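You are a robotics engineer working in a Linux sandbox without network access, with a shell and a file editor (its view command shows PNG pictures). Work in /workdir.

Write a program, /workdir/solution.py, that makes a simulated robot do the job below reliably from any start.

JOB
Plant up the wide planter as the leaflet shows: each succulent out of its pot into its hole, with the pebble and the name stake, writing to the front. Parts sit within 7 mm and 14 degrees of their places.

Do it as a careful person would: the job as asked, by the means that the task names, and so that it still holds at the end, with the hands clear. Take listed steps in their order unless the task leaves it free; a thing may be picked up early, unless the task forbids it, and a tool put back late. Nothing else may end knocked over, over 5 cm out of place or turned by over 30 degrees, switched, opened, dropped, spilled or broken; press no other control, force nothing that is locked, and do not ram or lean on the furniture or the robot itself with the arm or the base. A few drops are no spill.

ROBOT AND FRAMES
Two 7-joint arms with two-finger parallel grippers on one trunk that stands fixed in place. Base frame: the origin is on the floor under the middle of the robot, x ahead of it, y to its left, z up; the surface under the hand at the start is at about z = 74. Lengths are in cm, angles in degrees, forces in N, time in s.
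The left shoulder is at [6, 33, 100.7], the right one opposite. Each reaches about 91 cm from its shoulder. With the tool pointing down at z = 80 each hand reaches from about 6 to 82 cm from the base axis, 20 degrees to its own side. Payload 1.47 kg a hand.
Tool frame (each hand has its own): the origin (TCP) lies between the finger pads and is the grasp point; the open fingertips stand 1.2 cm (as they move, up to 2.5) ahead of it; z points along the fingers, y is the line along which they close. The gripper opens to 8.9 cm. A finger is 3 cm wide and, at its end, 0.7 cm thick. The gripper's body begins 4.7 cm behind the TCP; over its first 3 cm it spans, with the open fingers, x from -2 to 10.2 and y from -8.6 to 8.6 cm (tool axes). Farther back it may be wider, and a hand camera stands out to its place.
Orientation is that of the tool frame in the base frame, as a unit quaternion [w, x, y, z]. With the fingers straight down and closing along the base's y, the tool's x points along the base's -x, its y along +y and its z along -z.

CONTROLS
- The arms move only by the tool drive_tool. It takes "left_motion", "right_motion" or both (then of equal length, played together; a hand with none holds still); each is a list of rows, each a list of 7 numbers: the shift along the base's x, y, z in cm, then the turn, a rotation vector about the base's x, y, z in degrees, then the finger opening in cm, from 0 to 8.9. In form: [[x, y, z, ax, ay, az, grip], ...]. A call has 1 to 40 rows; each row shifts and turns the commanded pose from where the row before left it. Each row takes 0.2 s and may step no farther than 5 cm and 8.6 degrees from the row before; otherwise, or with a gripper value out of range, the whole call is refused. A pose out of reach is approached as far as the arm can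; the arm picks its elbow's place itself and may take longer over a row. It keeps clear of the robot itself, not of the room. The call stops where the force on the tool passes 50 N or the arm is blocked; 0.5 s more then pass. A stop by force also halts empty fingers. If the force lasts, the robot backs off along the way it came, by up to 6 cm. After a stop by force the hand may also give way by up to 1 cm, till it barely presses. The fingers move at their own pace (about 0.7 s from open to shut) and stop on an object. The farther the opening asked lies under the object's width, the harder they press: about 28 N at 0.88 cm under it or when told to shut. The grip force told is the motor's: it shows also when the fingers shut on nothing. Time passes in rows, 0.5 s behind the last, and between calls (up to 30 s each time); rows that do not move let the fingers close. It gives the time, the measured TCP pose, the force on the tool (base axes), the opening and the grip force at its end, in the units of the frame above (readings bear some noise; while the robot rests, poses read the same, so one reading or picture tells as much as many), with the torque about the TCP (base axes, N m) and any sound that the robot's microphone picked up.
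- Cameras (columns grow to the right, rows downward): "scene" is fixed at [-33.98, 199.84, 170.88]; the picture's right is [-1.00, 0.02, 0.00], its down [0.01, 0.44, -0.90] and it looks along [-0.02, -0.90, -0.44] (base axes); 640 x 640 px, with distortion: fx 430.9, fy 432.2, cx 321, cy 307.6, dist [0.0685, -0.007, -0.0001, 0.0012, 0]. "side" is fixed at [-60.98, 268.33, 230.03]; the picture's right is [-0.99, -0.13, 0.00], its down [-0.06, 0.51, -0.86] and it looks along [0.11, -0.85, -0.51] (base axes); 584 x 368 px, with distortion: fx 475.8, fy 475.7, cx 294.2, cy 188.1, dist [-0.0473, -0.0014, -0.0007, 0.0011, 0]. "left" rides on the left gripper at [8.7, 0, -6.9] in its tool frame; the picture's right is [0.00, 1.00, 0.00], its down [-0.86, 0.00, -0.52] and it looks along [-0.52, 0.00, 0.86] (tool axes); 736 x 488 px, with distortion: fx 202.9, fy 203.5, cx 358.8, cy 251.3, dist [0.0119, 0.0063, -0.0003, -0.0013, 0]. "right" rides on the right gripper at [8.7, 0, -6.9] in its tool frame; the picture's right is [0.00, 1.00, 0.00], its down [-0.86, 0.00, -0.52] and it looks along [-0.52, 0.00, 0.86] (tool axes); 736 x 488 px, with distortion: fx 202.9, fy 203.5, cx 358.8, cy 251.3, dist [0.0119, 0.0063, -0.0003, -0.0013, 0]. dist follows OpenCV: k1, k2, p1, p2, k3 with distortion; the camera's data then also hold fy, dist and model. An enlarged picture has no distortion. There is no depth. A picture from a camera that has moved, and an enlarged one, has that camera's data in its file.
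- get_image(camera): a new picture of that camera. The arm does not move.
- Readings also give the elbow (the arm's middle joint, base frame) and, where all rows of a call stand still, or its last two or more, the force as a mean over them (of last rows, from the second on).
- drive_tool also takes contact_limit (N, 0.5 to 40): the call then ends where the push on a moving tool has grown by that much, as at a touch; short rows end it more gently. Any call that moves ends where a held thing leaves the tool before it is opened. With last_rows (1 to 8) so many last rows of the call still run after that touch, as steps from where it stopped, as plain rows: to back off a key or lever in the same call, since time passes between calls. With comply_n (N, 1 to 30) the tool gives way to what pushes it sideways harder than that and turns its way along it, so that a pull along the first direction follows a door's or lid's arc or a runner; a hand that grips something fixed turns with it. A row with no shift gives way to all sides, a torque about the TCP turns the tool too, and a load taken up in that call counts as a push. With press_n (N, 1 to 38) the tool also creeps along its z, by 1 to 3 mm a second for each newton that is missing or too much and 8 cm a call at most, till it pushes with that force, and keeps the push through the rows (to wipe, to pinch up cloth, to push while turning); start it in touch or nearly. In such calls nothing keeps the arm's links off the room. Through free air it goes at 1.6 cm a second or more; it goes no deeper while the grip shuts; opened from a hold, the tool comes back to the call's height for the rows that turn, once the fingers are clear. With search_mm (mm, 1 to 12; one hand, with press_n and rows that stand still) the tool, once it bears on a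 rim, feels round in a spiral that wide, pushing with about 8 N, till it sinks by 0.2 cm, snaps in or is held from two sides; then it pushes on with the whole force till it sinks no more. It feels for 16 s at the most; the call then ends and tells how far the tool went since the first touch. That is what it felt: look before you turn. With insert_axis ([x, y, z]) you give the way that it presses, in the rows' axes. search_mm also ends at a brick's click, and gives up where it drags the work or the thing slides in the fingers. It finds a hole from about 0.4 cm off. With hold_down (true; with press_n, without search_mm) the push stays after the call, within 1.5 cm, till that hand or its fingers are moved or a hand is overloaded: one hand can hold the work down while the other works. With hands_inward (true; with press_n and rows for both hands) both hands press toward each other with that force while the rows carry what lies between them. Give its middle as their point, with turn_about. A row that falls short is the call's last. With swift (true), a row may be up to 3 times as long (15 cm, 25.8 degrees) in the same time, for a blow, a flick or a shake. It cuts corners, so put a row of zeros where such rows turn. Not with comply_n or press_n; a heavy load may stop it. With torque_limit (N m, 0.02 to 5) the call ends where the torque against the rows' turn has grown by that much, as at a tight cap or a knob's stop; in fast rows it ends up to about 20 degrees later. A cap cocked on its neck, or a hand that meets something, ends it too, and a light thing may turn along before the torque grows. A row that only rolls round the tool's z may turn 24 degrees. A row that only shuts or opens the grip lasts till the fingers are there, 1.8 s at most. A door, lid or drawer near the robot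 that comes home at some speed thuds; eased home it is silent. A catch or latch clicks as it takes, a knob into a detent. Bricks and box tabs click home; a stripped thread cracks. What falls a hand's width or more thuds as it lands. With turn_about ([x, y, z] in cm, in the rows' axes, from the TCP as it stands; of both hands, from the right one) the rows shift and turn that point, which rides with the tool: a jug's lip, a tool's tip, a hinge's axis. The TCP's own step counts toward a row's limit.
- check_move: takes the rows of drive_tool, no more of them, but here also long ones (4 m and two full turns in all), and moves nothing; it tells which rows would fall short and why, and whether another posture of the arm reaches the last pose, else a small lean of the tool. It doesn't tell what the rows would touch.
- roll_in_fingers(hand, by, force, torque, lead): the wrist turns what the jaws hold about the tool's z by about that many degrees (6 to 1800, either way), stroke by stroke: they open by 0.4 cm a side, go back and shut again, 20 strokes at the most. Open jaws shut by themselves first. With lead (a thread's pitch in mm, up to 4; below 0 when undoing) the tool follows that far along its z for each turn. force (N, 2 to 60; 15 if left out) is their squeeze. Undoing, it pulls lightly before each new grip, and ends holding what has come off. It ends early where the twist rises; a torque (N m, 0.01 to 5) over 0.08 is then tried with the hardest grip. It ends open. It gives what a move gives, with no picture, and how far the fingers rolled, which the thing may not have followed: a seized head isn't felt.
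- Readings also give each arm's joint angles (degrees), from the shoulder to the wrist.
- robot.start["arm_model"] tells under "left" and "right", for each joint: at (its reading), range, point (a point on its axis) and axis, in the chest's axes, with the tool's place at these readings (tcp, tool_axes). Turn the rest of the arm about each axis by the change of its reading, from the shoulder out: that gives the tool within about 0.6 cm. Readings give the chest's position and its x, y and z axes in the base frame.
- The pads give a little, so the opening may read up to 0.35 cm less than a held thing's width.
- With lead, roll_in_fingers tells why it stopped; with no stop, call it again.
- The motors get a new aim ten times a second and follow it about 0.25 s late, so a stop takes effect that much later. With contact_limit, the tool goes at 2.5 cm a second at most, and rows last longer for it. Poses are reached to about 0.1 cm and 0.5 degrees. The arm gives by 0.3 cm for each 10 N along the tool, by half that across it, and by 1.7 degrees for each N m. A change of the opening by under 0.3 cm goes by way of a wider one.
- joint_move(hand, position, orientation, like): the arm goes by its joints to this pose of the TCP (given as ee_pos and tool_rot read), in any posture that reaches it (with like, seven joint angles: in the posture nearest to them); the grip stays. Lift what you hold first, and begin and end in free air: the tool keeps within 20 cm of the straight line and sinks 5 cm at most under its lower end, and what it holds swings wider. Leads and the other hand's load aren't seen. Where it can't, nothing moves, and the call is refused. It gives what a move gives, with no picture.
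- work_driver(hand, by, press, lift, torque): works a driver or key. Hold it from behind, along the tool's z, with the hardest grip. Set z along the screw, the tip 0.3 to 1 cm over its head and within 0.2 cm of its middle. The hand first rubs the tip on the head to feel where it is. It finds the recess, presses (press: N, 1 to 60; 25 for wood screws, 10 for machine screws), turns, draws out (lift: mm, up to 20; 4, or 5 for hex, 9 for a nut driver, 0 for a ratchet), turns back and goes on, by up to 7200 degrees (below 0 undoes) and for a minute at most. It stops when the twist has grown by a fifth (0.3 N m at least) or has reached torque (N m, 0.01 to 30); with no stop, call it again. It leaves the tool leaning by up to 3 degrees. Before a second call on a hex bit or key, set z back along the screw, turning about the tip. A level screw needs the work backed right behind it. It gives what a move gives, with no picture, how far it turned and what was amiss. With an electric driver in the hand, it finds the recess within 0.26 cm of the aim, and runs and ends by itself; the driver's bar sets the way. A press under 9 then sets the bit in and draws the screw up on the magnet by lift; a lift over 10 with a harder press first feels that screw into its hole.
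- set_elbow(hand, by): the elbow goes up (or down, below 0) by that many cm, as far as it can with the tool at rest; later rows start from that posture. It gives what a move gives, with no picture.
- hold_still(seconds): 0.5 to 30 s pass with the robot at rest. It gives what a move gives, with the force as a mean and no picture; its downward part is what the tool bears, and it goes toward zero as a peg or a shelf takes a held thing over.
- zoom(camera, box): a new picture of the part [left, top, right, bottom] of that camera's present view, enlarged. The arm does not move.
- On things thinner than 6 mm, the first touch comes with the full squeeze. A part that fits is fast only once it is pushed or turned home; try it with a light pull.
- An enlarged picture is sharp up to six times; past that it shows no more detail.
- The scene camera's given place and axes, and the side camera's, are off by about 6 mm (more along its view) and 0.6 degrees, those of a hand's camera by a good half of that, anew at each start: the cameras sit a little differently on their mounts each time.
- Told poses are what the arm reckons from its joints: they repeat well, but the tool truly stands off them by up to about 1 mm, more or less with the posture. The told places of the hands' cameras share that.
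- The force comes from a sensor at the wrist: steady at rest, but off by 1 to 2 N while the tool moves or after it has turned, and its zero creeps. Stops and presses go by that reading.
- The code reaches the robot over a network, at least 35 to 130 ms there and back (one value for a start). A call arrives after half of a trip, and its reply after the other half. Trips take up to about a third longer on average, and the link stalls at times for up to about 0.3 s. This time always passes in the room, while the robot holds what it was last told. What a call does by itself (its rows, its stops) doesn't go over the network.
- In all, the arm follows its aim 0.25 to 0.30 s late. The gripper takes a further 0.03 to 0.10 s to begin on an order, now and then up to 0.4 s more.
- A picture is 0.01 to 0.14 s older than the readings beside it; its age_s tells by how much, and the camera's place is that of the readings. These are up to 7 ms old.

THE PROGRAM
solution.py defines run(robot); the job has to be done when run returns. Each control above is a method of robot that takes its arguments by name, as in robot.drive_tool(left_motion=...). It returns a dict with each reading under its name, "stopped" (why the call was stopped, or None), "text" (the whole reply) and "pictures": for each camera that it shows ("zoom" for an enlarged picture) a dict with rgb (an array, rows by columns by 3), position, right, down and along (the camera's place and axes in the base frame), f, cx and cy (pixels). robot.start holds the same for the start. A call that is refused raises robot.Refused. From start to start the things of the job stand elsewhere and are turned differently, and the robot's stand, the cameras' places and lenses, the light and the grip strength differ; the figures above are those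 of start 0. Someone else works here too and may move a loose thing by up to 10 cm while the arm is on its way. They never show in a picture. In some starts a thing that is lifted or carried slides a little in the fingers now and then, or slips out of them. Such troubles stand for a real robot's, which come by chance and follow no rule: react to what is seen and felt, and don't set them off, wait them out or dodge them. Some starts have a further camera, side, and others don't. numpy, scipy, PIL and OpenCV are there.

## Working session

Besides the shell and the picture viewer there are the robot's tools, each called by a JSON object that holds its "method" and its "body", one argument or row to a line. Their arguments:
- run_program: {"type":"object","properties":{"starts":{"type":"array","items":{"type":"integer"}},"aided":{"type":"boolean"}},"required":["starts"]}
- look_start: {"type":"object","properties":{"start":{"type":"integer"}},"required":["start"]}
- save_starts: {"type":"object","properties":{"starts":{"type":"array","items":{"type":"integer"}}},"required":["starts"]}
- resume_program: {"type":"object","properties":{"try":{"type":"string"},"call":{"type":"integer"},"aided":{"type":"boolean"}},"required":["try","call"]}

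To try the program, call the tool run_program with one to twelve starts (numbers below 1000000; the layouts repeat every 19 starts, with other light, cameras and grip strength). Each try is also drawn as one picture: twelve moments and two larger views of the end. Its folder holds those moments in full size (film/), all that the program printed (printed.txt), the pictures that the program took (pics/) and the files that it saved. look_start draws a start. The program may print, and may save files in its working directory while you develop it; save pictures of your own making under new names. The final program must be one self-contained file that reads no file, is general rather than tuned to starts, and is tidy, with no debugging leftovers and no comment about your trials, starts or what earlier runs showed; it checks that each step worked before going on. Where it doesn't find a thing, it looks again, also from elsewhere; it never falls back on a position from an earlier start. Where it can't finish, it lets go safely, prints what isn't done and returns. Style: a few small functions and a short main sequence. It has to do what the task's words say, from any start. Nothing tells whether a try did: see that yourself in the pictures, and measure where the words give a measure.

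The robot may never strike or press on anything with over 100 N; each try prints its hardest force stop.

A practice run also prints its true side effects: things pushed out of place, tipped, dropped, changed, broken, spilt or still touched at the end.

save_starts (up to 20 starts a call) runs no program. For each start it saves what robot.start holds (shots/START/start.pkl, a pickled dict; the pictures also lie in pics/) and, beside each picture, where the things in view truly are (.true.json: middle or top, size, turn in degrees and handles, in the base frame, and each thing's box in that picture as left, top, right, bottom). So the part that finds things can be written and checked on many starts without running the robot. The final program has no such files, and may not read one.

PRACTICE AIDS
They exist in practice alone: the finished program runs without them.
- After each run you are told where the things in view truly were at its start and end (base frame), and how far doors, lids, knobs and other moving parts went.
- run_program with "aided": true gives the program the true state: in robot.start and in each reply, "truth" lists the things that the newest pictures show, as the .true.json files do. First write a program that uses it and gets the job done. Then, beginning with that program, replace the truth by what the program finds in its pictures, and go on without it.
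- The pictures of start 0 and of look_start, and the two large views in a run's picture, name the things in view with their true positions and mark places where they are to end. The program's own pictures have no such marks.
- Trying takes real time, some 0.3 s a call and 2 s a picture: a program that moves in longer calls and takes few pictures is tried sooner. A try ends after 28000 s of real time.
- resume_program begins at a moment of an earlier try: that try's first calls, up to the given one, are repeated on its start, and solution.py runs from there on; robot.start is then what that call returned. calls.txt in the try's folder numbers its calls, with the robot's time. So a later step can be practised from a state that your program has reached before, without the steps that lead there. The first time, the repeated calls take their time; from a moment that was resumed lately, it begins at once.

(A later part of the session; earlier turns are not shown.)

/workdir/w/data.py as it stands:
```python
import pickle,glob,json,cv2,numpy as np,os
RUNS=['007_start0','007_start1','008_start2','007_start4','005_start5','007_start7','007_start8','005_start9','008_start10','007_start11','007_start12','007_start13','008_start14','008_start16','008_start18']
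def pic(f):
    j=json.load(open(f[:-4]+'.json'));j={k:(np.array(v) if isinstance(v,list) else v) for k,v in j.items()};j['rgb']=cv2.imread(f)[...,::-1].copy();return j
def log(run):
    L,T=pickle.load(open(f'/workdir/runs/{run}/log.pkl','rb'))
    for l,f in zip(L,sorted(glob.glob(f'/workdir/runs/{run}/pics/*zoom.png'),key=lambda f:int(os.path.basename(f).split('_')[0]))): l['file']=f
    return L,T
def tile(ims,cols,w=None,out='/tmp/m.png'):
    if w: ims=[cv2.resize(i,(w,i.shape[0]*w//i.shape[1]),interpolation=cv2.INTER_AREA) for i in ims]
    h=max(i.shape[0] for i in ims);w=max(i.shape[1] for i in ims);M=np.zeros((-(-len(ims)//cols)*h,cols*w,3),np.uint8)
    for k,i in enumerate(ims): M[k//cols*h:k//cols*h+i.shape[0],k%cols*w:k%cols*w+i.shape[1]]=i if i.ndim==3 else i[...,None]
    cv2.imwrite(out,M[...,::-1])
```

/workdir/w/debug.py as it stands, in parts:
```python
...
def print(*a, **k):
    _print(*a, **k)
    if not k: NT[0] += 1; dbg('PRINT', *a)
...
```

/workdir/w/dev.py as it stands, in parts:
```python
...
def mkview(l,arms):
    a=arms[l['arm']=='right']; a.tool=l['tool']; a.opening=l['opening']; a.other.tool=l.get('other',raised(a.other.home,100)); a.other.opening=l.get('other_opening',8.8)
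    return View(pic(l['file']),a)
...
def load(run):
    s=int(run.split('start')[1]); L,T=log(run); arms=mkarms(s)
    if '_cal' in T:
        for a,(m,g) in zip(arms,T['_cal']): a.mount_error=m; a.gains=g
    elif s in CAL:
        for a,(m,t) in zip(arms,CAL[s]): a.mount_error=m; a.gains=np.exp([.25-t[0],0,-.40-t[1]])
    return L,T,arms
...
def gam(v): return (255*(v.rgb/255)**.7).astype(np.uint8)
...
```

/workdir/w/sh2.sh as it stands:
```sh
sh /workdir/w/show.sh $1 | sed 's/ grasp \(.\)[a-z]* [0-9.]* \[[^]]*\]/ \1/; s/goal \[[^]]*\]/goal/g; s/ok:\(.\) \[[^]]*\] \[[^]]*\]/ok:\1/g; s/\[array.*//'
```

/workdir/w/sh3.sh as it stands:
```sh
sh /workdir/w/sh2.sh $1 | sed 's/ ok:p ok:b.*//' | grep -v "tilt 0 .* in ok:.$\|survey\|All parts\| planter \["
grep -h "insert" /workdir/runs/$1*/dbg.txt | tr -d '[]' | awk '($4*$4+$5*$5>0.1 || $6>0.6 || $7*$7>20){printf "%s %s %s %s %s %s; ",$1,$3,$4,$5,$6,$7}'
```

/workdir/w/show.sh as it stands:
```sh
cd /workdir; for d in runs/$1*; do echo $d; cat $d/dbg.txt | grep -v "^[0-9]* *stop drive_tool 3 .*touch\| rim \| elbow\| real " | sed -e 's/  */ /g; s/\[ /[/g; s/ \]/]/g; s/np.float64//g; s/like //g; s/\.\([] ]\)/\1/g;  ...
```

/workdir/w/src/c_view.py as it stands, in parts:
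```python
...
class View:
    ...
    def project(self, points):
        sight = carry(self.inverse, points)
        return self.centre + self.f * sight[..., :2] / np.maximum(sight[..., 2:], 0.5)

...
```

{"method": "run_program", "body": {
  "starts": [237,240,242,228,229,231,234,216]
}}

```text
start 237: the program ran to its end; ended at 871 s after 458 calls; force stops 0; side effects: none; picture: runs/050_start237/film.png
truly, at the start (base frame, cm): white ghost plant middle [74.0, 20.7, 79.4], turned -90.0 degrees; coppertone sedum middle [82.3, 22.8, 78.2], turned 51.0 degrees; purple aeonium middle [56.6, 20.1, 78.2], turned -156.0 degrees; dwarf aloe middle [62.1, 28.1, 78.6], turned 42.0 degrees; pink echeveria middle [53.0, -44.4, 76.3], turned 85.0 degrees; blue chalk senecio middle [67.8, -59.0, 78.5], turned -83.0 degrees; golden sedum middle [54.7, -51.4, 76.1], turned -7.0 degrees; name stake middle [65.2, -49.5, 79.7], turned -90.0 degrees; river pebble middle [65.0, -43.0, 76.0], turned -90.0 degrees; golden sedum nursery pot middle [65.0, -34.5, 77.8], turned -90.0 degrees; three-pot board middle [69.5, -41.5, 75.7], turned -90.0 degrees; blue chalk senecio nursery pot middle [74.0, -43.5, 77.8], turned -90.0 degrees; dwarf aloe nursery pot middle [65.0, 11.5, 77.8], turned -90.0 degrees; pink echeveria nursery pot middle [74.0, -34.5, 77.8], turned -90.0 degrees; purple aeonium nursery pot middle [65.0, 20.5, 77.8], turned -90.0 degrees
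truly, at the end (base frame, cm): white ghost plant middle [69.5, -18.9, 80.4], turned 1.0 degrees; coppertone sedum middle [62.6, -15.1, 80.4], turned 88.0 degrees; purple aeonium middle [76.3, -15.0, 80.4], turned -179.0 degrees; dwarf aloe middle [69.3, -11.6, 80.8], turned 90.0 degrees; pink echeveria middle [63.1, -7.9, 80.4], turned 180.0 degrees; blue chalk senecio middle [76.2, -7.9, 80.7], turned 1.0 degrees; golden sedum middle [69.7, -4.0, 80.4], turned -179.0 degrees; name stake middle [80.0, -11.4, 82.4], turned -90.0 degrees; river pebble middle [58.8, -11.4, 81.2], turned 2.0 degrees; golden sedum nursery pot middle [65.0, -34.5, 77.8], turned -90.0 degrees
purple aeonium: the fingers did not get hold of it
white ghost plant: it has moved
white ghost plant: it has moved
golden sedum: the fingers met something
All parts are in place.

start 240: the program ran to its end; ended at 647 s after 364 calls; force stops 0; side effects: none; picture: runs/050_start240/film.png
truly, at the start (base frame, cm): white ghost plant middle [74.0, 30.7, 79.4], turned -90.0 degrees; coppertone sedum middle [69.8, 39.8, 78.2], turned 0.0 degrees; purple aeonium middle [56.4, 25.0, 78.2], turned 122.0 degrees; dwarf aloe middle [65.0, 21.5, 79.8], turned -90.0 degrees; pink echeveria middle [65.0, -48.0, 78.2], turned -165.0 degrees; blue chalk senecio middle [78.7, -40.1, 79.4], turned 116.0 degrees; golden sedum middle [56.5, -30.6, 78.2], turned 167.0 degrees; name stake middle [65.5, -39.3, 79.7], turned -90.0 degrees; river pebble middle [65.4, -32.7, 76.0], turned -90.0 degrees; golden sedum nursery pot middle [65.4, -24.3, 77.8], turned -90.0 degrees; three-pot board middle [69.9, -31.3, 75.7], turned -90.0 degrees; blue chalk senecio nursery pot middle [74.3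, -33.3, 77.8], turned -90.0 degrees; pink echeveria nursery pot middle [74.4, -24.3, 77.8], turned -90.0 degrees; wide planter middle [69.5, -1.5, 77.9], turned -90.0 degrees; purple aeonium nursery pot middle [65.0, 30.5, 77.8], turned -90.0 degrees
truly, at the end (base frame, cm): white ghost plant middle [69.5, -8.8, 80.4], turned -90.0 degrees; coppertone sedum middle [62.8, -5.1, 80.4], turned 2.0 degrees; purple aeonium middle [76.0, -5.2, 80.4], turned 87.0 degrees; dwarf aloe middle [69.4, -1.3, 80.8], turned 179.0 degrees; pink echeveria middle [63.3, 2.0, 80.4], turned -90.0 degrees; blue chalk senecio middle [75.9, 2.1, 80.7], turned 180.0 degrees; golden sedum middle [69.6, 5.8, 80.4], turned 94.0 degrees; name stake middle [80.2, -1.6, 82.4], turned -89.0 degrees; river pebble middle [58.8, -1.4, 81.2], turned -135.0 degrees; purple aeonium nursery pot middle [65.0, 30.5, 77.8], turned -90.0 degrees
All parts are in place.

start 242: the program ran to its end; ended at 694 s after 373 calls; force stops 0; side effects: none; picture: runs/050_start242/film.png
truly, at the start (base frame, cm): white ghost plant middle [74.0, 25.7, 79.4], turned -90.0 degrees; coppertone sedum middle [57.9, 28.2, 78.2], turned -18.0 degrees; purple aeonium middle [68.7, 32.9, 78.2], turned 1.0 degrees; dwarf aloe middle [67.1, 9.8, 78.6], turned -89.0 degrees; pink echeveria middle [79.2, -45.7, 79.1], turned -134.0 degrees; blue chalk senecio middle [58.3, -24.9, 78.5], turned -78.0 degrees; golden sedum middle [56.8, -47.4, 78.2], turned 70.0 degrees; name stake middle [66.1, -44.0, 79.7], turned -89.0 degrees; river pebble middle [65.7, -37.5, 76.0], turned -89.0 degrees; golden sedum nursery pot middle [65.6, -29.0, 77.8], turned -89.0 degrees; dwarf aloe nursery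 pot middle [65.0, 16.5, 77.8], turned -90.0 degrees
truly, at the end (base frame, cm): white ghost plant middle [69.6, -14.0, 80.4], turned -180.0 degrees; coppertone sedum middle [62.8, -10.1, 80.4], turned 0.0 degrees; purple aeonium middle [76.2, -9.8, 80.4], turned -90.0 degrees; dwarf aloe middle [69.4, -6.5, 80.8], turned -1.0 degrees; pink echeveria middle [63.0, -2.6, 80.4], turned -89.0 degrees; blue chalk senecio middle [75.8, -2.8, 80.7], turned -92.0 degrees; golden sedum middle [69.4, 0.7, 80.4], turned -5.0 degrees; name stake middle [80.4, -6.4, 82.4], turned -90.0 degrees; river pebble middle [58.8, -6.5, 81.2], turned -176.0 degrees; golden sedum nursery pot middle [65.6, -29.0, 77.8], turned -89.0 degrees; purple aeonium nursery pot middle [65.0, 25.5, 77.8], turned -90.0 degrees
purple aeonium: the fingers did not get hold of it
All parts are in place.

start 228: the program ran to its end; ended at 620 s after 343 calls; force stops 0; side effects: none; picture: runs/050_start228/film.png
truly, at the start (base frame, cm): white ghost plant middle [64.2, 24.8, 79.4], turned -89.0 degrees; coppertone sedum middle [45.3, 19.5, 78.2], turned -105.0 degrees; purple aeonium middle [45.6, 11.9, 78.2], turned -94.0 degrees; dwarf aloe middle [72.9, 19.7, 78.6], turned 90.0 degrees; pink echeveria middle [43.6, -40.2, 76.4], turned -83.0 degrees; blue chalk senecio middle [63.9, -38.6, 79.7], turned -90.0 degrees; golden sedum middle [60.5, -46.1, 79.1], turned 161.0 degrees; name stake middle [55.2, -44.5, 79.7], turned -90.0 degrees; river pebble middle [55.0, -38.0, 76.0], turned -90.0 degrees; dwarf aloe nursery pot middle [55.4, 15.5, 77.8], turned -89.0 degrees; golden sedum nursery pot middle [55.0, -29.5, 77.8], turned -90.0 degrees; blue chalk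 senecio nursery pot middle [64.0, -38.5, 77.8], turned -90.0 degrees; three-pot board middle [59.5, -36.5, 75.7], turned -90.0 degrees; purple aeonium nursery pot middle [55.3, 24.5, 77.8], turned -89.0 degrees; wide planter middle [59.5, -6.5, 77.9], turned -90.0 degrees; pink echeveria nursery pot middle [64.0, -29.5, 77.8], turned -90.0 degrees
truly, at the end (base frame, cm): white ghost plant middle [59.4, -13.7, 80.4], turned 1.0 degrees; coppertone sedum middle [52.8, -9.9, 80.4], turned -1.0 degrees; purple aeonium middle [66.2, -9.7, 80.4], turned -90.0 degrees; dwarf aloe middle [59.7, -6.3, 80.8], turned 1.0 degrees; pink echeveria middle [52.6, -3.3, 80.4], turned 90.0 degrees; blue chalk senecio middle [66.0, -2.8, 80.7], turned 1.0 degrees; golden sedum middle [59.3, 0.9, 80.4], turned -89.0 degrees; name stake middle [70.4, -6.5, 82.4], turned -90.0 degrees; river pebble middle [49.0, -6.6, 81.2], turned -151.0 degrees; golden sedum nursery pot middle [55.0, -29.5, 77.8], turned -90.0 degrees; purple aeonium nursery pot middle [55.3, 24.5, 77.8], turned -89.0 degrees; three-pot board middle [59.5, -36.5, 75.7], turned -90.0 degrees; blue chalk senecio nursery pot middle [64.0, -38.5, 77.8], turned -90.0 degrees; dwarf aloe nursery pot middle [55.4, 15.5, 77.8], turned -89.0 degrees; pink echeveria nursery pot middle [64.0, -29.5, 77.8], turned -90.0 degrees; white ghost plant nursery pot middle [64.3, 24.7, 77.8], turned -89.0 degrees
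All parts are in place.

start 229: the program crashed; ended at 595 s after 364 calls; force stops 0; side effects: none; picture: runs/050_start229/film.png
truly, at the start (base frame, cm): white ghost plant middle [63.1, 34.7, 79.4], turned -91.0 degrees; coppertone sedum middle [71.3, 30.2, 78.2], turned -180.0 degrees; purple aeonium middle [52.3, 44.1, 78.2], turned 83.0 degrees; dwarf aloe middle [43.1, 18.6, 76.1], turned -62.0 degrees; pink echeveria middle [44.4, -30.8, 76.2], turned 14.0 degrees; blue chalk senecio middle [61.0, -42.1, 78.5], turned 28.0 degrees; golden sedum middle [73.0, -22.0, 78.2], turned 20.0 degrees; name stake middle [55.2, -34.5, 79.7], turned -90.0 degrees; river pebble middle [55.0, -28.0, 76.0], turned -90.0 degrees; dwarf aloe nursery pot middle [54.0, 25.7, 77.8], turned -91.0 degrees; golden sedum nursery pot middle [55.0, -19.5, 77.8], turned -90.0 degrees; purple aeonium nursery pot middle [54.2, 34.7, 77.8], turned -91.0 degrees; coppertone sedum nursery pot middle [63.0, 25.5, 77.8], turned -91.0 degrees; wide planter middle [59.5, 3.5, 77.9], turned -90.0 degrees; pink echeveria nursery pot middle [64.0, -19.5, 77.8], turned -90.0 degrees; four-pot board middle [58.6, 30.1, 75.1], turned -91.0 degrees
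truly, at the end (base frame, cm): white ghost plant middle [59.5, -3.7, 80.4], turned 2.0 degrees; coppertone sedum middle [71.3, 30.2, 78.2], turned -180.0 degrees; purple aeonium middle [66.1, -0.5, 80.4], turned 91.0 degrees; dwarf aloe middle [23.6, 29.5, 76.2], turned -164.0 degrees; pink echeveria middle [44.4, -30.8, 76.2], turned 14.0 degrees; blue chalk senecio middle [66.1, 7.1, 80.7], turned -179.0 degrees; golden sedum middle [73.0, -22.0, 78.2], turned 20.0 degrees; name stake middle [55.2, -34.5, 79.7], turned -90.0 degrees; river pebble middle [55.0, -28.0, 76.0], turned -90.0 degrees; dwarf aloe nursery pot middle [54.0, 25.7, 77.8], turned -91.0 degrees; golden sedum nursery pot middle [55.0, -19.5, 77.8], turned -90.0 degrees; purple aeonium nursery pot middle [54.2, 34.7, 77.8], turned -91.0 degrees; three-pot board middle [59.5, -26.5, 75.7], turned -90.0 degrees; blue chalk senecio nursery pot middle [64.0, -28.5, 77.8], turned -90.0 degrees
d was stopped on its way
dwarf aloe: the left hand was stopped on its way
Traceback (most recent call last):
  File "solution.py", line 1329, in run
    try: _run(P())
         ~~~~^^^^^
  File "solution.py", line 1247, in run
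    plant_up(scene)
    ~~~~~~~~^^^^^^^
  File "solution.py", line 1239, in plant_up
    attempt(part.name, advance, scene, part, tried)
    ~~~~~~~^^^^^^^^^^^^^^^^^^^^^^^^^^^^^^^^^^^^^^^^
  File "solution.py", line 27, in attempt
    step(*arguments)
    ~~~~^^^^^^^^^^^^
  File "solution.py", line 1216, in advance
    scene.find(part)
    ~~~~~~~~~~^^^^^^
  File "solution.py", line 934, in find
    if part.frame is not None and self.find_near(part, part.frame[:3, 3]):
                                  ~~~~~~~~~~~~~~^^^^^^^^^^^^^^^^^^^^^^^^^
  File "solution.py", line 1270, in g
    try: r = f(*a, **k)
             ~^^^^^^^^^
  File "solution.py", line 907, in find_near
    views.append(arm.look(point, offset, 13))
                 ~~~~~~~~^^^^^^^^^^^^^^^^^^^
  File "solution.py", line 392, in look
    self.travel(self.viewpoint(target, target + carry(spin(Z, bearing(target - self.shoulder)), offset)))
    ~~~~~~~~~~~^^^^^^^^^^^^^^^^^^^^^^^^^^^^^^^^^^^^^^^^^^^^^^^^^^^^^^^^^^^^^^^^^^^^^^^^^^^^^^^^^^^^^^^^^^
  File "solution.py", line 340, in travel
    if not (all(self.swing_to(tool) for tool in self.route(self.aloft(goal)))
            ~~~^^^^^^^^^^^^^^^^^^^^^^^^^^^^^^^^^^^^^^^^^^^^^^^^^^^^^^^^^^^^^^
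  File "solution.py", line 340, in <genexpr>
    if not (all(self.swing_to(tool) for tool in self.route(self.aloft(goal)))
                ~~~~~~~~~~~~~^^^^^^
  File "solution.py", line 319, in swing_to
    return not self.call(self.robot.joint_move, hand=self.name, position=goal[:3, 3].tolist(),
               ~~~~~~~~~^^^^^^^^^^^^^^^^^^^^^^^^^^^^^^^^^^^^^^^^^^^^^^^^^^^^^^^^^^^^^^^^^^^^^^
  File "solution.py", line 213, in call
    reply = control(**arguments)
  File "solution.py", line 1313, in f
    if time.time() - t0 > LIMIT[0] or NT[0] > LIMIT[1]: raise SystemError('abort')
                                                        ^^^^^^^^^^^^^^^^^^^^^^^^^^
SystemError: abort

start 231: the program ran to its end; ended at 666 s after 354 calls; force stops 0; side effects: none; picture: runs/050_start231/film.png
truly, at the start (base frame, cm): white ghost plant middle [64.5, 41.4, 79.4], turned -94.0 degrees; coppertone sedum middle [70.8, 27.7, 78.2], turned 47.0 degrees; purple aeonium middle [45.1, 38.7, 78.2], turned -23.0 degrees; dwarf aloe middle [54.9, 32.8, 79.8], turned -94.0 degrees; pink echeveria middle [45.5, -26.5, 78.2], turned -127.0 degrees; blue chalk senecio middle [60.9, -36.3, 78.5], turned 134.0 degrees; golden sedum middle [50.0, -35.4, 78.2], turned -144.0 degrees; name stake middle [55.9, -30.2, 79.7], turned -89.0 degrees; river pebble middle [55.5, -23.7, 76.0], turned -89.0 degrees; wide planter middle [59.5, 8.5, 77.9], turned -90.0 degrees; golden sedum nursery pot middle [55.3, -15.2, 77.8], turned -89.0 degrees; dwarf aloe nursery pot middle [54.9, 32.8, 77.8], turned -94.0 degrees; three-pot board middle [59.9, -22.1, 75.7], turned -89.0 degrees; pink echeveria nursery pot middle [64.3, -15.0, 77.8], turned -89.0 degrees
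truly, at the end (base frame, cm): white ghost plant middle [59.3, 1.3, 80.4], turned 2.0 degrees; coppertone sedum middle [52.8, 5.0, 80.4], turned -5.0 degrees; purple aeonium middle [65.8, 4.9, 80.4], turned -3.0 degrees; dwarf aloe middle [59.7, 8.5, 80.8], turned -90.0 degrees; pink echeveria middle [52.7, 12.2, 80.4], turned 3.0 degrees; blue chalk senecio middle [65.8, 12.2, 80.7], turned -89.0 degrees; golden sedum middle [59.7, 15.9, 80.4], turned -180.0 degrees; name stake middle [70.3, 8.4, 82.4], turned -90.0 degrees; river pebble middle [48.8, 8.6, 81.2], turned -179.0 degrees; purple aeonium nursery pot middle [55.5, 41.8, 77.8], turned -94.0 degrees; dwarf aloe nursery pot middle [54.9, 32.9, 77.8], turned -93.0 degrees; four-pot board middle [59.7, 37.0, 75.1], turned -94.0 degrees; white ghost plant nursery pot middle [64.4, 41.2, 77.8], turned -93.0 degrees; coppertone sedum nursery pot middle [63.9, 32.2, 77.8], turned -94.0 degrees; golden sedum nursery pot middle [55.3, -15.2, 77.8], turned -89.0 degrees; three-pot board middle [59.9, -22.1, 75.7], turned -89.0 degrees
pink echeveria: the fingers did not get hold of it
All parts are in place.

start 234: the program crashed; ended at 1243 s after 695 calls; force stops 0; side effects: none; picture: runs/050_start234/film.png
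truly, at the start (base frame, cm): white ghost plant middle [72.6, 40.7, 79.4], turned -88.0 degrees; coppertone sedum middle [73.2, 31.6, 79.4], turned -88.0 degrees; purple aeonium middle [51.8, 42.9, 76.2], turned -2.0 degrees; dwarf aloe middle [82.5, 35.6, 78.6], turned 179.0 degrees; pink echeveria middle [55.7, -14.8, 78.2], turned -67.0 degrees; blue chalk senecio middle [57.3, -31.4, 78.5], turned 113.0 degrees; golden sedum middle [63.3, -38.4, 78.2], turned 84.0 degrees; name stake middle [66.4, -30.2, 79.7], turned -89.0 degrees; river pebble middle [66.1, -23.7, 76.0], turned -89.0 degrees; golden sedum nursery pot middle [66.0, -15.2, 77.8], turned -89.0 degrees; three-pot board middle [70.6, -22.1, 75.7], turned -89.0 degrees; pink echeveria nursery pot middle [75.0, -15.1, 77.8], turned -89.0 degrees; blue chalk senecio nursery pot middle [75.1, -24.1, 77.8], turned -89.0 degrees; wide planter middle [69.5, 8.5, 77.9], turned -90.0 degrees
truly, at the end (base frame, cm): white ghost plant middle [70.6, 2.5, 80.4], turned -90.0 degrees; coppertone sedum middle [73.2, 31.6, 79.4], turned -88.0 degrees; purple aeonium middle [77.0, 6.8, 80.4], turned -175.0 degrees; dwarf aloe middle [70.0, 9.4, 80.8], turned -175.0 degrees; pink echeveria middle [56.6, -15.3, 78.2], turned -67.0 degrees; blue chalk senecio middle [51.5, -10.0, 76.7], turned 85.0 degrees; golden sedum middle [69.6, 17.0, 80.4], turned -177.0 degrees; name stake middle [40.1, 3.7, 74.1], turned -141.0 degrees; river pebble middle [66.1, -23.7, 76.0], turned -89.0 degrees; golden sedum nursery pot middle [66.0, -15.2, 77.8], turned -89.0 degrees; wide planter middle [70.1, 9.7, 77.9], turned -85.0 degrees; pink echeveria nursery pot middle [75.0, -15.1, 77.8], turned -89.0 degrees; three-pot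 board middle [70.6, -22.1, 75.7], turned -89.0 degrees; dwarf aloe nursery pot middle [64.0, 31.2, 77.8], turned -88.0 degrees; blue chalk senecio nursery pot middle [75.1, -24.1, 77.8], turned -89.0 degrees; purple aeonium nursery pot middle [63.6, 40.2, 77.8], turned -88.0 degrees
blue chalk senecio: the left hand was stopped on its way up
blue chalk senecio: the fingers met something
blue chalk senecio: the fingers did not get hold of it
blue chalk senecio: the fingers did not get hold of it
blue chalk senecio: the fingers met something
blue chalk senecio: the fingers met something
blue chalk senecio: the fingers met something
name stake: the right hand was stopped on its way
Traceback (most recent call last):
  File "solution.py", line 1329, in run
    try: _run(P())
         ~~~~^^^^^
  File "solution.py", line 1247, in run
    plant_up(scene)
    ~~~~~~~~^^^^^^^
  File "solution.py", line 1240, in plant_up
    attempt(part.name, free_hands, scene, part)
    ~~~~~~~^^^^^^^^^^^^^^^^^^^^^^^^^^^^^^^^^^^^
  File "solution.py", line 27, in attempt
    step(*arguments)
    ~~~~^^^^^^^^^^^^
  File "solution.py", line 1206, in free_hands
    let_go(arm)
    ~~~~~~^^^^^
  File "solution.py", line 1080, in let_go
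    arm.set_grip(arm.opening + RELEASE)
    ~~~~~~~~~~~~^^^^^^^^^^^^^^^^^^^^^^^
  File "solution.py", line 1270, in g
    try: r = f(*a, **k)
             ~^^^^^^^^^
  File "solution.py", line 346, in set_grip
    self.drive([np.zeros(6)])
    ~~~~~~~~~~^^^^^^^^^^^^^^^
  File "solution.py", line 304, in drive
    if self.call(self.robot.drive_tool, **{self.name + "_motion": motion}, **options)["stopped"]:
       ~~~~~~~~~^^^^^^^^^^^^^^^^^^^^^^^^^^^^^^^^^^^^^^^^^^^^^^^^^^^^^^^^^^^^^^^^^^^^^
  File "solution.py", line 213, in call
    reply = control(**arguments)
  File "solution.py", line 1313, in f
    if time.time() - t0 > LIMIT[0] or NT[0] > LIMIT[1]: raise SystemError('abort')
                                                        ^^^^^^^^^^^^^^^^^^^^^^^^^^
SystemError: abort

start 216: the program ran to its end; ended at 632 s after 341 calls; force stops 0; side effects: none; picture: runs/050_start216/film.png
truly, at the start (base frame, cm): white ghost plant middle [64.0, 35.7, 79.4], turned -90.0 degrees; coppertone sedum middle [73.9, 29.9, 78.2], turned -120.0 degrees; purple aeonium middle [46.8, 30.7, 78.2], turned 54.0 degrees; dwarf aloe middle [52.9, 19.2, 78.9], turned -12.0 degrees; pink echeveria middle [47.6, -21.8, 78.2], turned -85.0 degrees; blue chalk senecio middle [46.0, -31.8, 78.5], turned 48.0 degrees; golden sedum middle [71.6, -30.9, 78.2], turned -37.0 degrees; name stake middle [55.2, -34.5, 79.7], turned -90.0 degrees; river pebble middle [55.0, -28.0, 76.0], turned -90.0 degrees; dwarf aloe nursery pot middle [55.0, 26.5, 77.8], turned -90.0 degrees; golden sedum nursery pot middle [55.0, -19.5, 77.8], turned -90.0 degrees; wide planter middle [59.5, 3.5, 77.9], turned -90.0 degrees; coppertone sedum nursery pot middle [64.0, 26.5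, 77.8], turned -90.0 degrees; purple aeonium nursery pot middle [55.0, 35.5, 77.8], turned -90.0 degrees; pink echeveria nursery pot middle [64.0, -19.5, 77.8], turned -90.0 degrees; three-pot board middle [59.5, -26.5, 75.7], turned -90.0 degrees
truly, at the end (base frame, cm): white ghost plant middle [59.3, -3.8, 80.4], turned 1.0 degrees; coppertone sedum middle [53.0, -0.3, 80.4], turned -89.0 degrees; purple aeonium middle [65.8, -0.2, 80.4], turned 90.0 degrees; dwarf aloe middle [59.3, 3.2, 80.8], turned 90.0 degrees; pink echeveria middle [52.8, 7.4, 80.4], turned -5.0 degrees; blue chalk senecio middle [65.8, 7.1, 80.7], turned -179.0 degrees; golden sedum middle [59.2, 10.8, 80.4], turned -1.0 degrees; name stake middle [70.3, 3.6, 82.4], turned -89.0 degrees; river pebble middle [48.8, 3.4, 81.2], turned -2.0 degrees; purple aeonium nursery pot middle [55.0, 35.5, 77.8], turned -90.0 degrees; dwarf aloe nursery pot middle [55.0, 26.5, 77.8], turned -90.0 degrees; golden sedum nursery pot middle [55.0, -19.5, 77.8], turned -90.0 degrees; four-pot board middle [59.5, 31.0, 75.1], turned -90.0 degrees; white ghost plant nursery pot middle [64.1, 35.4, 77.8], turned -90.0 degrees; three-pot board middle [59.5, -26.5, 75.7], turned -90.0 degrees; blue chalk senecio nursery pot middle [64.0, -28.5, 77.8], turned -90.0 degrees
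golden sedum: the fingers did not get hold of it
All parts are in place.
```

```bash
cd /workdir/w; sh show.sh 050_start229 | cut -c1-330 | tail -n +6; sh show.sh 050_start234 | cut -c1-420
```

```text
 3.6 3.6 3.434 WHITE [63.25 34.53 81.99] tilt 0 1.05 grasp left 4.6 [63.2 34.5 83.3 0 -0 0 73.1] [0] cov .49 35 gripped 4.29 goal [59.5 -3.8 84.3 -.2 -.3 0 165.3] [.14] in ok:w [.08 .16 .23] [.76]
 9.7 9.7 9.542 DWARF [41.13 17.6 76.21] tilt 88 1.8 grasp right 4.6 [40.5 17.3 77.2 27.1 -50.8 0 208.5] [3.6] cov .80 43 gripped 4.21 goal [58.5 3.4 83.6 -.2 -29.8 0 360.4] [1.28]
43 stop drive_tool None [40.53, 17.23, 91.89] ): the held thing left the tool 
43 PRINT dwarf aloe: the right hand was stopped on its way up
47 DWARF not at [40.53 17.23 79] 1.8
53 survey ends [(78.0), (-57.5)] [array([.93, 1 , 1.04]), array([.96, 1 , 1.06])]
53 REFUSED joint_move it found no way there; nothing moved
53 REFUSED joint_move it found no way there; nothing moved
53 stop drive_tool None [19.75, 28.97, 96.05] ["m can: row 2 (row 2: the arm would meet the robot's body; short by .4 cm and 3.0 degrees)"]
53 PRINT dwarf aloe: the left hand was stopped on its way
57 DWARF not at [40.53 17.23 79] 1.8
63 survey ends [(78.0), (-57.5)] [array([.93, 1 , 1.05]), array([.96, 1 , 1.06])]
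63 REFUSED joint_move it found no way there; nothing moved
63 REFUSED joint_move it found no way there; nothing moved
63 stop drive_tool None [17.47, 26.52, 95.28] ["m can: row 3 (row 3: the arm would meet the robot's body; short by .7 cm and 4.0 degrees)"]
63 PRINT dwarf aloe: the left hand was stopped on its way
67 DWARF not at [40.53 17.23 79] 1.8
73 survey ends [(78.0), (-57.5)] [array([.92, 1 , 1.05]), array([.96, 1 , 1.06])]
73 REFUSED joint_move it found no way there; nothing moved
73 REFUSED joint_move it found no way there; nothing moved
73 stop drive_tool None [17.42, 26.5, 95.31] ["m can: row 3 (row 3: the arm would meet the robot's body; short by .7 cm and 4.0 degrees)"]
73 PRINT dwarf aloe: the left hand was stopped on its way
77 DWARF not at [40.53 17.23 79] 1.8
83 survey ends [(78.0), (-57.5)] [array([.93, 1 , 1.05]), array([.96, 1 , 1.06])]
83 REFUSED joint_move it found no way there; nothing moved
83 REFUSED joint_move it found no way there; nothing moved
83 stop drive_tool None [17.42, 26.55, 95.27] ["m can: row 3 (row 3: the arm would meet the robot's body; short by .8 cm and 5.0 degrees)"]
83 PRINT dwarf aloe: the left hand was stopped on its way
87 DWARF not at [40.53 17.23 79] 1.8
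93 survey ends [(78.0), (-57.5)] [array([.93, 1 , 1.04]), array([.96, 1 , 1.06])]
93 REFUSED joint_move it found no way there; nothing moved
93 REFUSED joint_move it found no way there; nothing moved
93 stop drive_tool None [17.82, 26.88, 95.42] ["m can: row 3 (row 3: the arm would meet the robot's body; short by .8 cm and 5.0 degrees)"]
93 PRINT dwarf aloe: the left hand was stopped on its way
97 DWARF not at [40.53 17.23 79] 1.8
103 survey ends [(78.0), (-57.5)] [array([.93, 1 , 1.05]), array([.96, 1 , 1.06])]
103 REFUSED joint_move it found no way there; nothing moved
103 REFUSED joint_move it found no way there; nothing moved
103 stop drive_tool None [17.74, 26.95, 95.39] ["m can: row 3 (row 3: the arm would meet the robot's body; short by .8 cm and 5.0 degrees)"]
103 PRINT dwarf aloe: the left hand was stopped on its way
107 DWARF not at [40.53 17.23 79] 1.8
113 survey ends [(78.0), (-57.5)] [array([.93, 1 , 1.05]), array([.96, 1 , 1.07])]
113 REFUSED joint_move it found no way there; nothing moved
113 REFUSED joint_move it found no way there; nothing moved
113 stop drive_tool None [17.44, 26.56, 95.35] ["m can: row 3 (row 3: the arm would meet the robot's body; short by .8 cm and 5.0 degrees)"]
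113 PRINT dwarf aloe: the left hand was stopped on its way
runs/050_start234
6 survey ends [(69.0), (-52.0)] [array([.95, 1 , 1.03]), array([1.05, 1 , .98])]
14 planter [69.44 8.41] .15
 8.1 8.1 7.818 PURPLE [49.27 42.8 76.93] tilt 80 1.8 grasp left 4.6 [48.8 42.8 77.9 -.2 -40 0 178.8] [2.35] cov .64 19 gripped 5.2 goal [75.2 4.8 83.7 -.3 -40.2 0 -.1] [2.1] in ok:p [.02 .08 .16] [.77]
 5.6 5.6 5.526 BLUE C [57.15 -31.7 80.49] tilt 0 1.8 grasp right 4.6 [57.2 -31.7 81.3 0 -0 0 82.5] [0] cov .65 27 gripped 4.48 goal [45.5 -7.5 81.7 .1 .3 -0 120.1] [3.67]
 6.3 6.3 6.131 BLUE C [45.34 -7.44 80.54] tilt 0 1.8 grasp left 4.6 [45.1 -7.5 81.5 4.9 -19.4 0 194.2] [.33] cov .67 32 gripped 4.32 goal [75.8 12.2 84.1 -14.5 -14.4 0 135.3] [.62]
32 stop drive_tool None [45.07, -7.43, 91.92] : the held thing left the tool 
32 PRINT blue chalk senecio: the left hand was stopped on its way up
 14.7 14.7 14.236 BLUE C [53.83 -10.77 77.32] tilt 80 1.8 grasp left 4.6 [54.1 -10.5 78 -23.6 16.7 0 161.8] [11.6] cov .71 37 stop drive_tool 4 [54.15, -10.4, 81.58] : touch 
37 PRINT blue chalk senecio: the fingers met something
 9.7 9.7 9.741 BLUE C [53.69 -10.84 77.07] tilt 83 1.8 grasp left 4.6 [53.9 -10.5 77.8 -23.3 18.9 0 162.1] [14.69] gripped .0
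47 survey ends [(69.0), (-52.0)] [array([.95, 1 , 1.03]), array([1.05, 1 , .98])]
55 planter [69.44 8.42] -.0
 18.7 18.7 18.7 18.959 BLUE C [53.75 -10.6 77.04] tilt 79 1.8 grasp left 4.2 [50.5 -10 77.9 2.5 8.7 -0 169.2] [.18] cov .72 60 gripped 5.6
60 PRINT blue chalk senecio: the fingers did not get hold of it
 9.7 9.7 9.764 BLUE C [53.72 -10.74 77.23] tilt 81 1.8 grasp left 4.6 [53.9 -10.4 77.9 -23.4 17.1 0 162.8] [14.84] gripped .0
70 survey ends [(78.0), (-52.0)] [array([.96, 1 , 1.02]), array([1.05, 1 , .98])]
78 planter [69.44 8.42] .18
 18.7 18.7 19.182 BLUE C [53.76 -10.54 77.12] tilt 79 1.8 grasp right 4.2 [50.5 -10 78 3.3 8.1 -0 169.7] [.11] cov .73 83 gripped 5.6
83 PRINT blue chalk senecio: the fingers did not get hold of it
 9.4 9.4 9.387 BLUE C [53.73 -10.66 77.28] tilt 81 1.8 grasp left 4.6 [53.9 -10.5 78 -10.5 13.1 0 166.5] [14.76] gripped .0
93 survey ends [(78.0), (-52.0)] [array([.95, 1 , 1.02]), array([1.05, 1 , .98])]
101 planter [69.44 8.4] .22
 17.3 17.3 17.3105 BLUE C [53.68 -10.65 77.17] tilt 82 1.8 grasp left 4.6 [53.9 -10.4 77.9 -16.8 16.8 0 162] [10.44] cov .72 106 stop drive_tool 3 [53.99, -10.48, 79.65] : touch 
106 PRINT blue chalk senecio: the fingers met something
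 10.3 10.3 10.2110 BLUE C [53.72 -10.62 77.19] tilt 82 1.8 grasp left 4.6 [54 -10.3 77.9 -23.5 17 0 163.9] [14.61] gripped .0
116 survey ends [(78.0), (-52.0)] [array([.95, 1 , 1.03]), array([1.05, 1 , .98])]
124 planter [69.43 8.42] .33
 17.1 17.1 17.0128 BLUE C [53.72 -10.58 77.19] tilt 82 1.8 grasp left 4.6 [54 -10.3 77.9 -22.8 17.5 0 162.4] [10.44] cov .70 129 stop drive_tool 3 [54.06, -10.29, 79.26] : touch 
129 PRINT blue chalk senecio: the fingers met something
 10.4 10.4 10.4133 BLUE C [53.71 -10.65 77.13] tilt 82 1.8 grasp left 4.6 [53.9 -10.5 77.9 -9.5 14.4 0 166.9] [15.27] gripped .0
139 survey ends [(78.0), (-52.0)] [array([.95, 1 , 1.03]), array([1.05, 1 , .99])]
147 planter [69.44 8.4] -.07
 17.9 17.9 18.0151 BLUE C [53.7 -10.62 77.11] tilt 82 1.8 grasp left 4.6 [53.9 -10.4 77.8 -14.5 16.4 0 163.5] [14.61] cov .73 152 stop drive_tool 3 [54.05, -10.45, 79.85] : touch 
152 PRINT blue chalk senecio: the fingers met something
 10.6 10.6 10.6156 BLUE C [53.71 -10.71 77.04] tilt 83 1.8 grasp left 4.6 [54 -10.4 77.7 -23.5 19.3 0 162.3] [14.22] gripped .0
162 survey ends [(78.0), (-52.0)] [array([.95, 1 , 1.02]), array([1.05, 1 , .97])]
170 planter [69.44 8.39] -.07
 3.3 3.3 3.1174 WHITE [72.66 40.43 81.92] tilt 0 1.05 grasp left 4.6 [72.5 40.5 83.4 -2.3 -9.7 0 166.7] [.1] cov .33 175 gripped 4.76 goal [69.3 1.1 84.5 -3.1 -9.6 0 164.8] [.47] in ok:w [-.04 .03 .28] [.72]
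 6.2 6.2 6.1182 DWARF [82.5 35.64 80.7] tilt 0 1.8 grasp left 4.6 [82.2 35.6 81.6 -.2 -20 0 179.3] [.9] cov .43 183 gripped 4.0 goal [69.2 8.4 84 .2 -20.2 0 180.3] [.56] in ok:d [.02 -.02 .41] [.77]
 4.9 4.9 4.9190 GOLDEN [63.17 -38.33 80.63] tilt 0 1.8 grasp right 4.6 [63.2 -38.3 81.4 0 -0 0 85.7] [0] cov .70 191 gripped 4.24 goal [46 .4 81.6 -.4 -.1 0 120] [3.08]
 5.4 5.4 5.4195 GOLDEN [45.74 .4 80.52] tilt 0 1.8 grasp left 4.6 [45.8 .5 81.3 -9.7 2.4 0 76] [.08] cov .68 196 gripped 4.32 goal [69.4 15.8 83.9 -7.2 -7.2 0 134.9] [.09] in ok:g [.04 .09 .25] [.8]
 -.1 1.8203 writing .0657
 1.8 1.8203 NAME S [66.54 -30.27 83.31] tilt 3 1.8 grasp right 4.4 [65.9 -30.3 84.1 .6 -56.9 0 180.8] [3.24] cov .89 204 gripped 4.4 goal [79.4 8.4 86.8 -.4 -60.1 0 179.5] [4.64] insert False [-.4 -.1 3.74]
205 stop drive_tool 6 [45.95, .47, 93.45] ): the held thing left the tool 
205 PRINT name stake: the right hand was stopped on its way
```

```bash
cd /workdir/w; for s in 237 242 231 216 228 240; do sh sh3.sh 050_start$s | grep -v "writing .[0-9]*$" | cut -c1-220; echo; done
```

```text
runs/050_start237
 5.2 5.2 5.218 PURPLE [56.47 20.06 80.4] tilt 0 1.8 r [.37] cov .40 19 gripped .0
19 PRINT purple aeonium: the fingers did not get hold of it
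 3.1 3.1 2.939 WHITE [74.02 20.46 81.9] tilt 0 1.05 l [.18] cov .26 40 gripped 4.77 goal [3.17]
 4.8 4.8 4.844 WHITE [45.61 7.28 80.49] tilt 0 1.8 r [0] cov .11 45 PRINT white ghost plant: it has moved
 4.2 4.2 4.249 WHITE [45.59 7.28 80.61] tilt 0 1.8 r [0] cov .09 50 PRINT white ghost plant: it has moved
 10.5 10.5 10.370 GOLDEN [52.22 -51.04 76.74] tilt 83 1.8 r [4.77] cov .79 71 stop drive_tool 3 [51.53, -51.04, 79.08] ): touch 
71 PRINT golden sedum: the fingers met something
 10.2 10.2 9.975 GOLDEN [52.18 -51.04 76.83] tilt 82 1.8 r [.32] cov .70 76 gripped 4.11 goal [10.96]
 10.9 10.9 10.680 GOLDEN [43.99 -5.03 76.64] tilt 83 1.8 r [1.54] cov .62 81 gripped 4.25 goal [2.65] in ok:g
 1.6 1.688 NAME S [65.4 -49.5 83.34] tilt 4 1.8 r [1.25] cov .48 89 gripped 4.4 goal [1.18] in writing .0310 ok:n
 .0 .9 .9 1.096 RIVER not at [36 -3 84] 1.8
 9.3 9.3 9.0116 PINK E [50.64 -43.98 77.04] tilt 80 1.8 r [3.72] cov .73 117 gripped 4.81 goal [2.34] in ok:p
102 True 0.03 -0.02 0.72 0; 118 True 0.08 0.06 0.67 0; 

runs/050_start242
 5.0 5.0 5.018 PURPLE [68.93 32.81 80.62] tilt 0 1.8 l [.01] cov .74 19 gripped 5.08 goal [3.42]
 5.4 5.4 5.323 PURPLE [46.63 7.23 80.51] tilt 0 1.8 r [.33] cov .84 24 gripped .0
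24 PRINT purple aeonium: the fingers did not get hold of it
 2.4 2.468 NAME S [66.29 -44.06 83.41] tilt 3 1.8 r [1.37] cov .85 69 gripped 4.4 goal [1.54] in writing .0410 ok:n
70 True -0.07 0.01 0.69 0; 

runs/050_start231
 1.2 1.258 NAME S [55.97 -29.92 83.31] tilt 4 1.8 r [1.69] cov .72 59 gripped 4.41 goal [1.21] in writing .0297 ok:n
 .5 -.0 .0 .5 .666 RIVER not at [74 -1 82] 1.8
 5.5 5.5 5.486 PINK E [45.28 -26.34 80.64] tilt 0 1.8 r [0] cov .77 87 gripped .0
87 PRINT pink echeveria: the fingers did not get hold of it

runs/050_start216
 6.0 6.0 6.042 DWARF [52.65 18.39 80.97] tilt 20 1.8 l [.69] cov .68 43 gripped 4.81 goal [.52] in ok:d
 5.7 5.7 5.750 GOLDEN [71.77 -31.11 80.64] tilt 0 1.8 r [.08] cov .78 51 gripped .0
51 PRINT golden sedum: the fingers did not get hold of it
 1.6 1.663 NAME S [55.35 -34.63 83.41] tilt 3 1.8 r [.67] cov .86 64 gripped 4.39 goal [1.05] in writing .0201 ok:n
73 True -0.04 -0. 0.95 0; 

runs/050_start228
 1.5 1.558 NAME S [55.44 -44.56 83.4] tilt 3 1.8 r [.04] cov .91 59 gripped 4.4 goal [1.04] in writing .0488 ok:n
 9.2 9.2 9.082 PINK E [41.04 -40.76 76.48] tilt 84 1.8 r [4.12] cov .73 83 gripped 5.08 goal [4.64] in ok:p
44 True -0.55 -0.12 -0.18 0; 

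runs/050_start240
 5.2 5.2 5.118 PURPLE [56.45 25.25 80.55] tilt 0 1.8 r [1.02] cov .42 19 gripped 5.07 goal [.7]
20 stop drive_tool 4 [75.64, -4.89, 89.43] ): touch 
20 stop drive_tool 4 [75.81, -5.2, 89.59] ): touch 
20 stop drive_tool 4 [75.8, -4.79, 89.35] ): touch 
20 stop drive_tool 4 [75.45, -4.86, 89.5] ): touch 
20 stop drive_tool 4 [75.3, -5.26, 89.6] ): touch 
20 stop drive_tool 4 [75.63, -5.6, 89.63] ): touch 
20 stop drive_tool 4 [75.68, -4.97, 89.4] ): touch  insert False [-.1 .1 5.92]
23 held 13.2 [45.6 -7.38 83.57] tilt 43 slid [-.49 -.1 1.22] [7 -22 1] 5.07 goal [2.85] in ok:p
 2.0 2.062 NAME S [65.74 -39.16 83.38] tilt 3 1.8 r [2.26] cov .79 63 gripped 4.39 goal [1.88] in writing .0363 ok:n
20 False -0.1 0.1 5.92 -16; 
```

```bash
cd /workdir/w; cat > t1.py <<'E'
from dev import *
L,T,arms=load('050_start229'); ims=[]
for i in (47,48,49): 
    v=mkview(L[i],arms); im=gam(v).copy(); cv2.circle(im,tuple(v.project(np.array([23.6,29.5,76.2])).astype(int)),25,(255,0,0),1); ims.append(im)
f=sorted(glob.glob('../runs/050_start229/film/*'))
print(f); ims.append(cv2.resize(cv2.imread(f[-1])[...,::-1],(736,488)))
tile(ims,2)
E
python t1.py; grep -n "" ../runs/050_start234/dbg.txt | sed -n '/NAME S/,$p' | cut -c1-140 | head -30;  grep -A6 "gripped 0.0" ../runs/050_start234/dbg.txt | grep stop | cut -c1-100
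```

```text
['../runs/050_start229/film/00_0s.png', '../runs/050_start229/film/01_28s.png', '../runs/050_start229/film/02_53s.png', '../runs/050_start229/film/03_92s.png', '../runs/050_start229/film/04_121s.png', '../runs/050_start229/film/05_157s.png', '../runs/050_start229/film/06_199s.png', '../runs/050_start229/film/07_253s.png', '../runs/050_start229/film/08_313s.png', '../runs/050_start229/film/09_390s.png', '../runs/050_start229/film/10_488s.png', '../runs/050_start229/film/11_595s.png']
122:  like 1.8  like 1.8203 NAME S [ 66.54 -30.27  83.31] tilt 3 1.8
123:203   grasp right 4.4 [ 65.9 -30.3  84.1   0.6 -56.9   0.  180.8] [3.24]
124:  cover 0.89 204   gripped 4.4
125:204   goal [ 79.4   8.4  86.8  -0.4 -60.1   0.  179.5] [4.64]
126:205   rim 0.08
127:205     stop drive_tool 3 [79.42, 8.39, 90.02] ): touch 
128:205     stop drive_tool 3 [79.66, 8.46, 90.03] ): touch 
129:205     stop drive_tool 3 [79.3, 8.39, 90.01] ): touch 
130:205     stop drive_tool 3 [79.8, 8.31, 88.57] d): touch 
131:205     stop drive_tool 3 [79.13, 8.43, 89.97] ): touch 
132:205   insert False [-0.4  -0.1   3.74] 0
133:205     stop drive_tool 6 [45.95, 0.47, 93.45] ): the held thing left the tool 
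134:205 PRINT name stake: the right hand was stopped on its way
135:205 real 1904 cpu 197 {'drive_tool': (108, array([273., 239.])), 'joint_move': (308, array([802., 756.])), 'zoom': (205, array([301.,   
136:205 elbow {'drive_tool': (np.float64(-55.0), 0, array([  83.,  -22.,  -51.,  122.,  -18.,   74., -140.])), 'q3': 50.8, 'joint_move': (np
41     stop drive_tool 3 [49.43, -10.03, 81.93] ): touch 
64     stop drive_tool 3 [49.52, -9.98, 81.92] ): touch 
87     stop drive_tool 3 [49.45, -9.87, 81.93] ): touch 
110     stop drive_tool 3 [49.47, -9.94, 81.93] ): touch 
133     stop drive_tool 3 [49.54, -9.82, 81.9] ): touch 
156     stop drive_tool 3 [49.47, -9.89, 81.94] ): touch 
```

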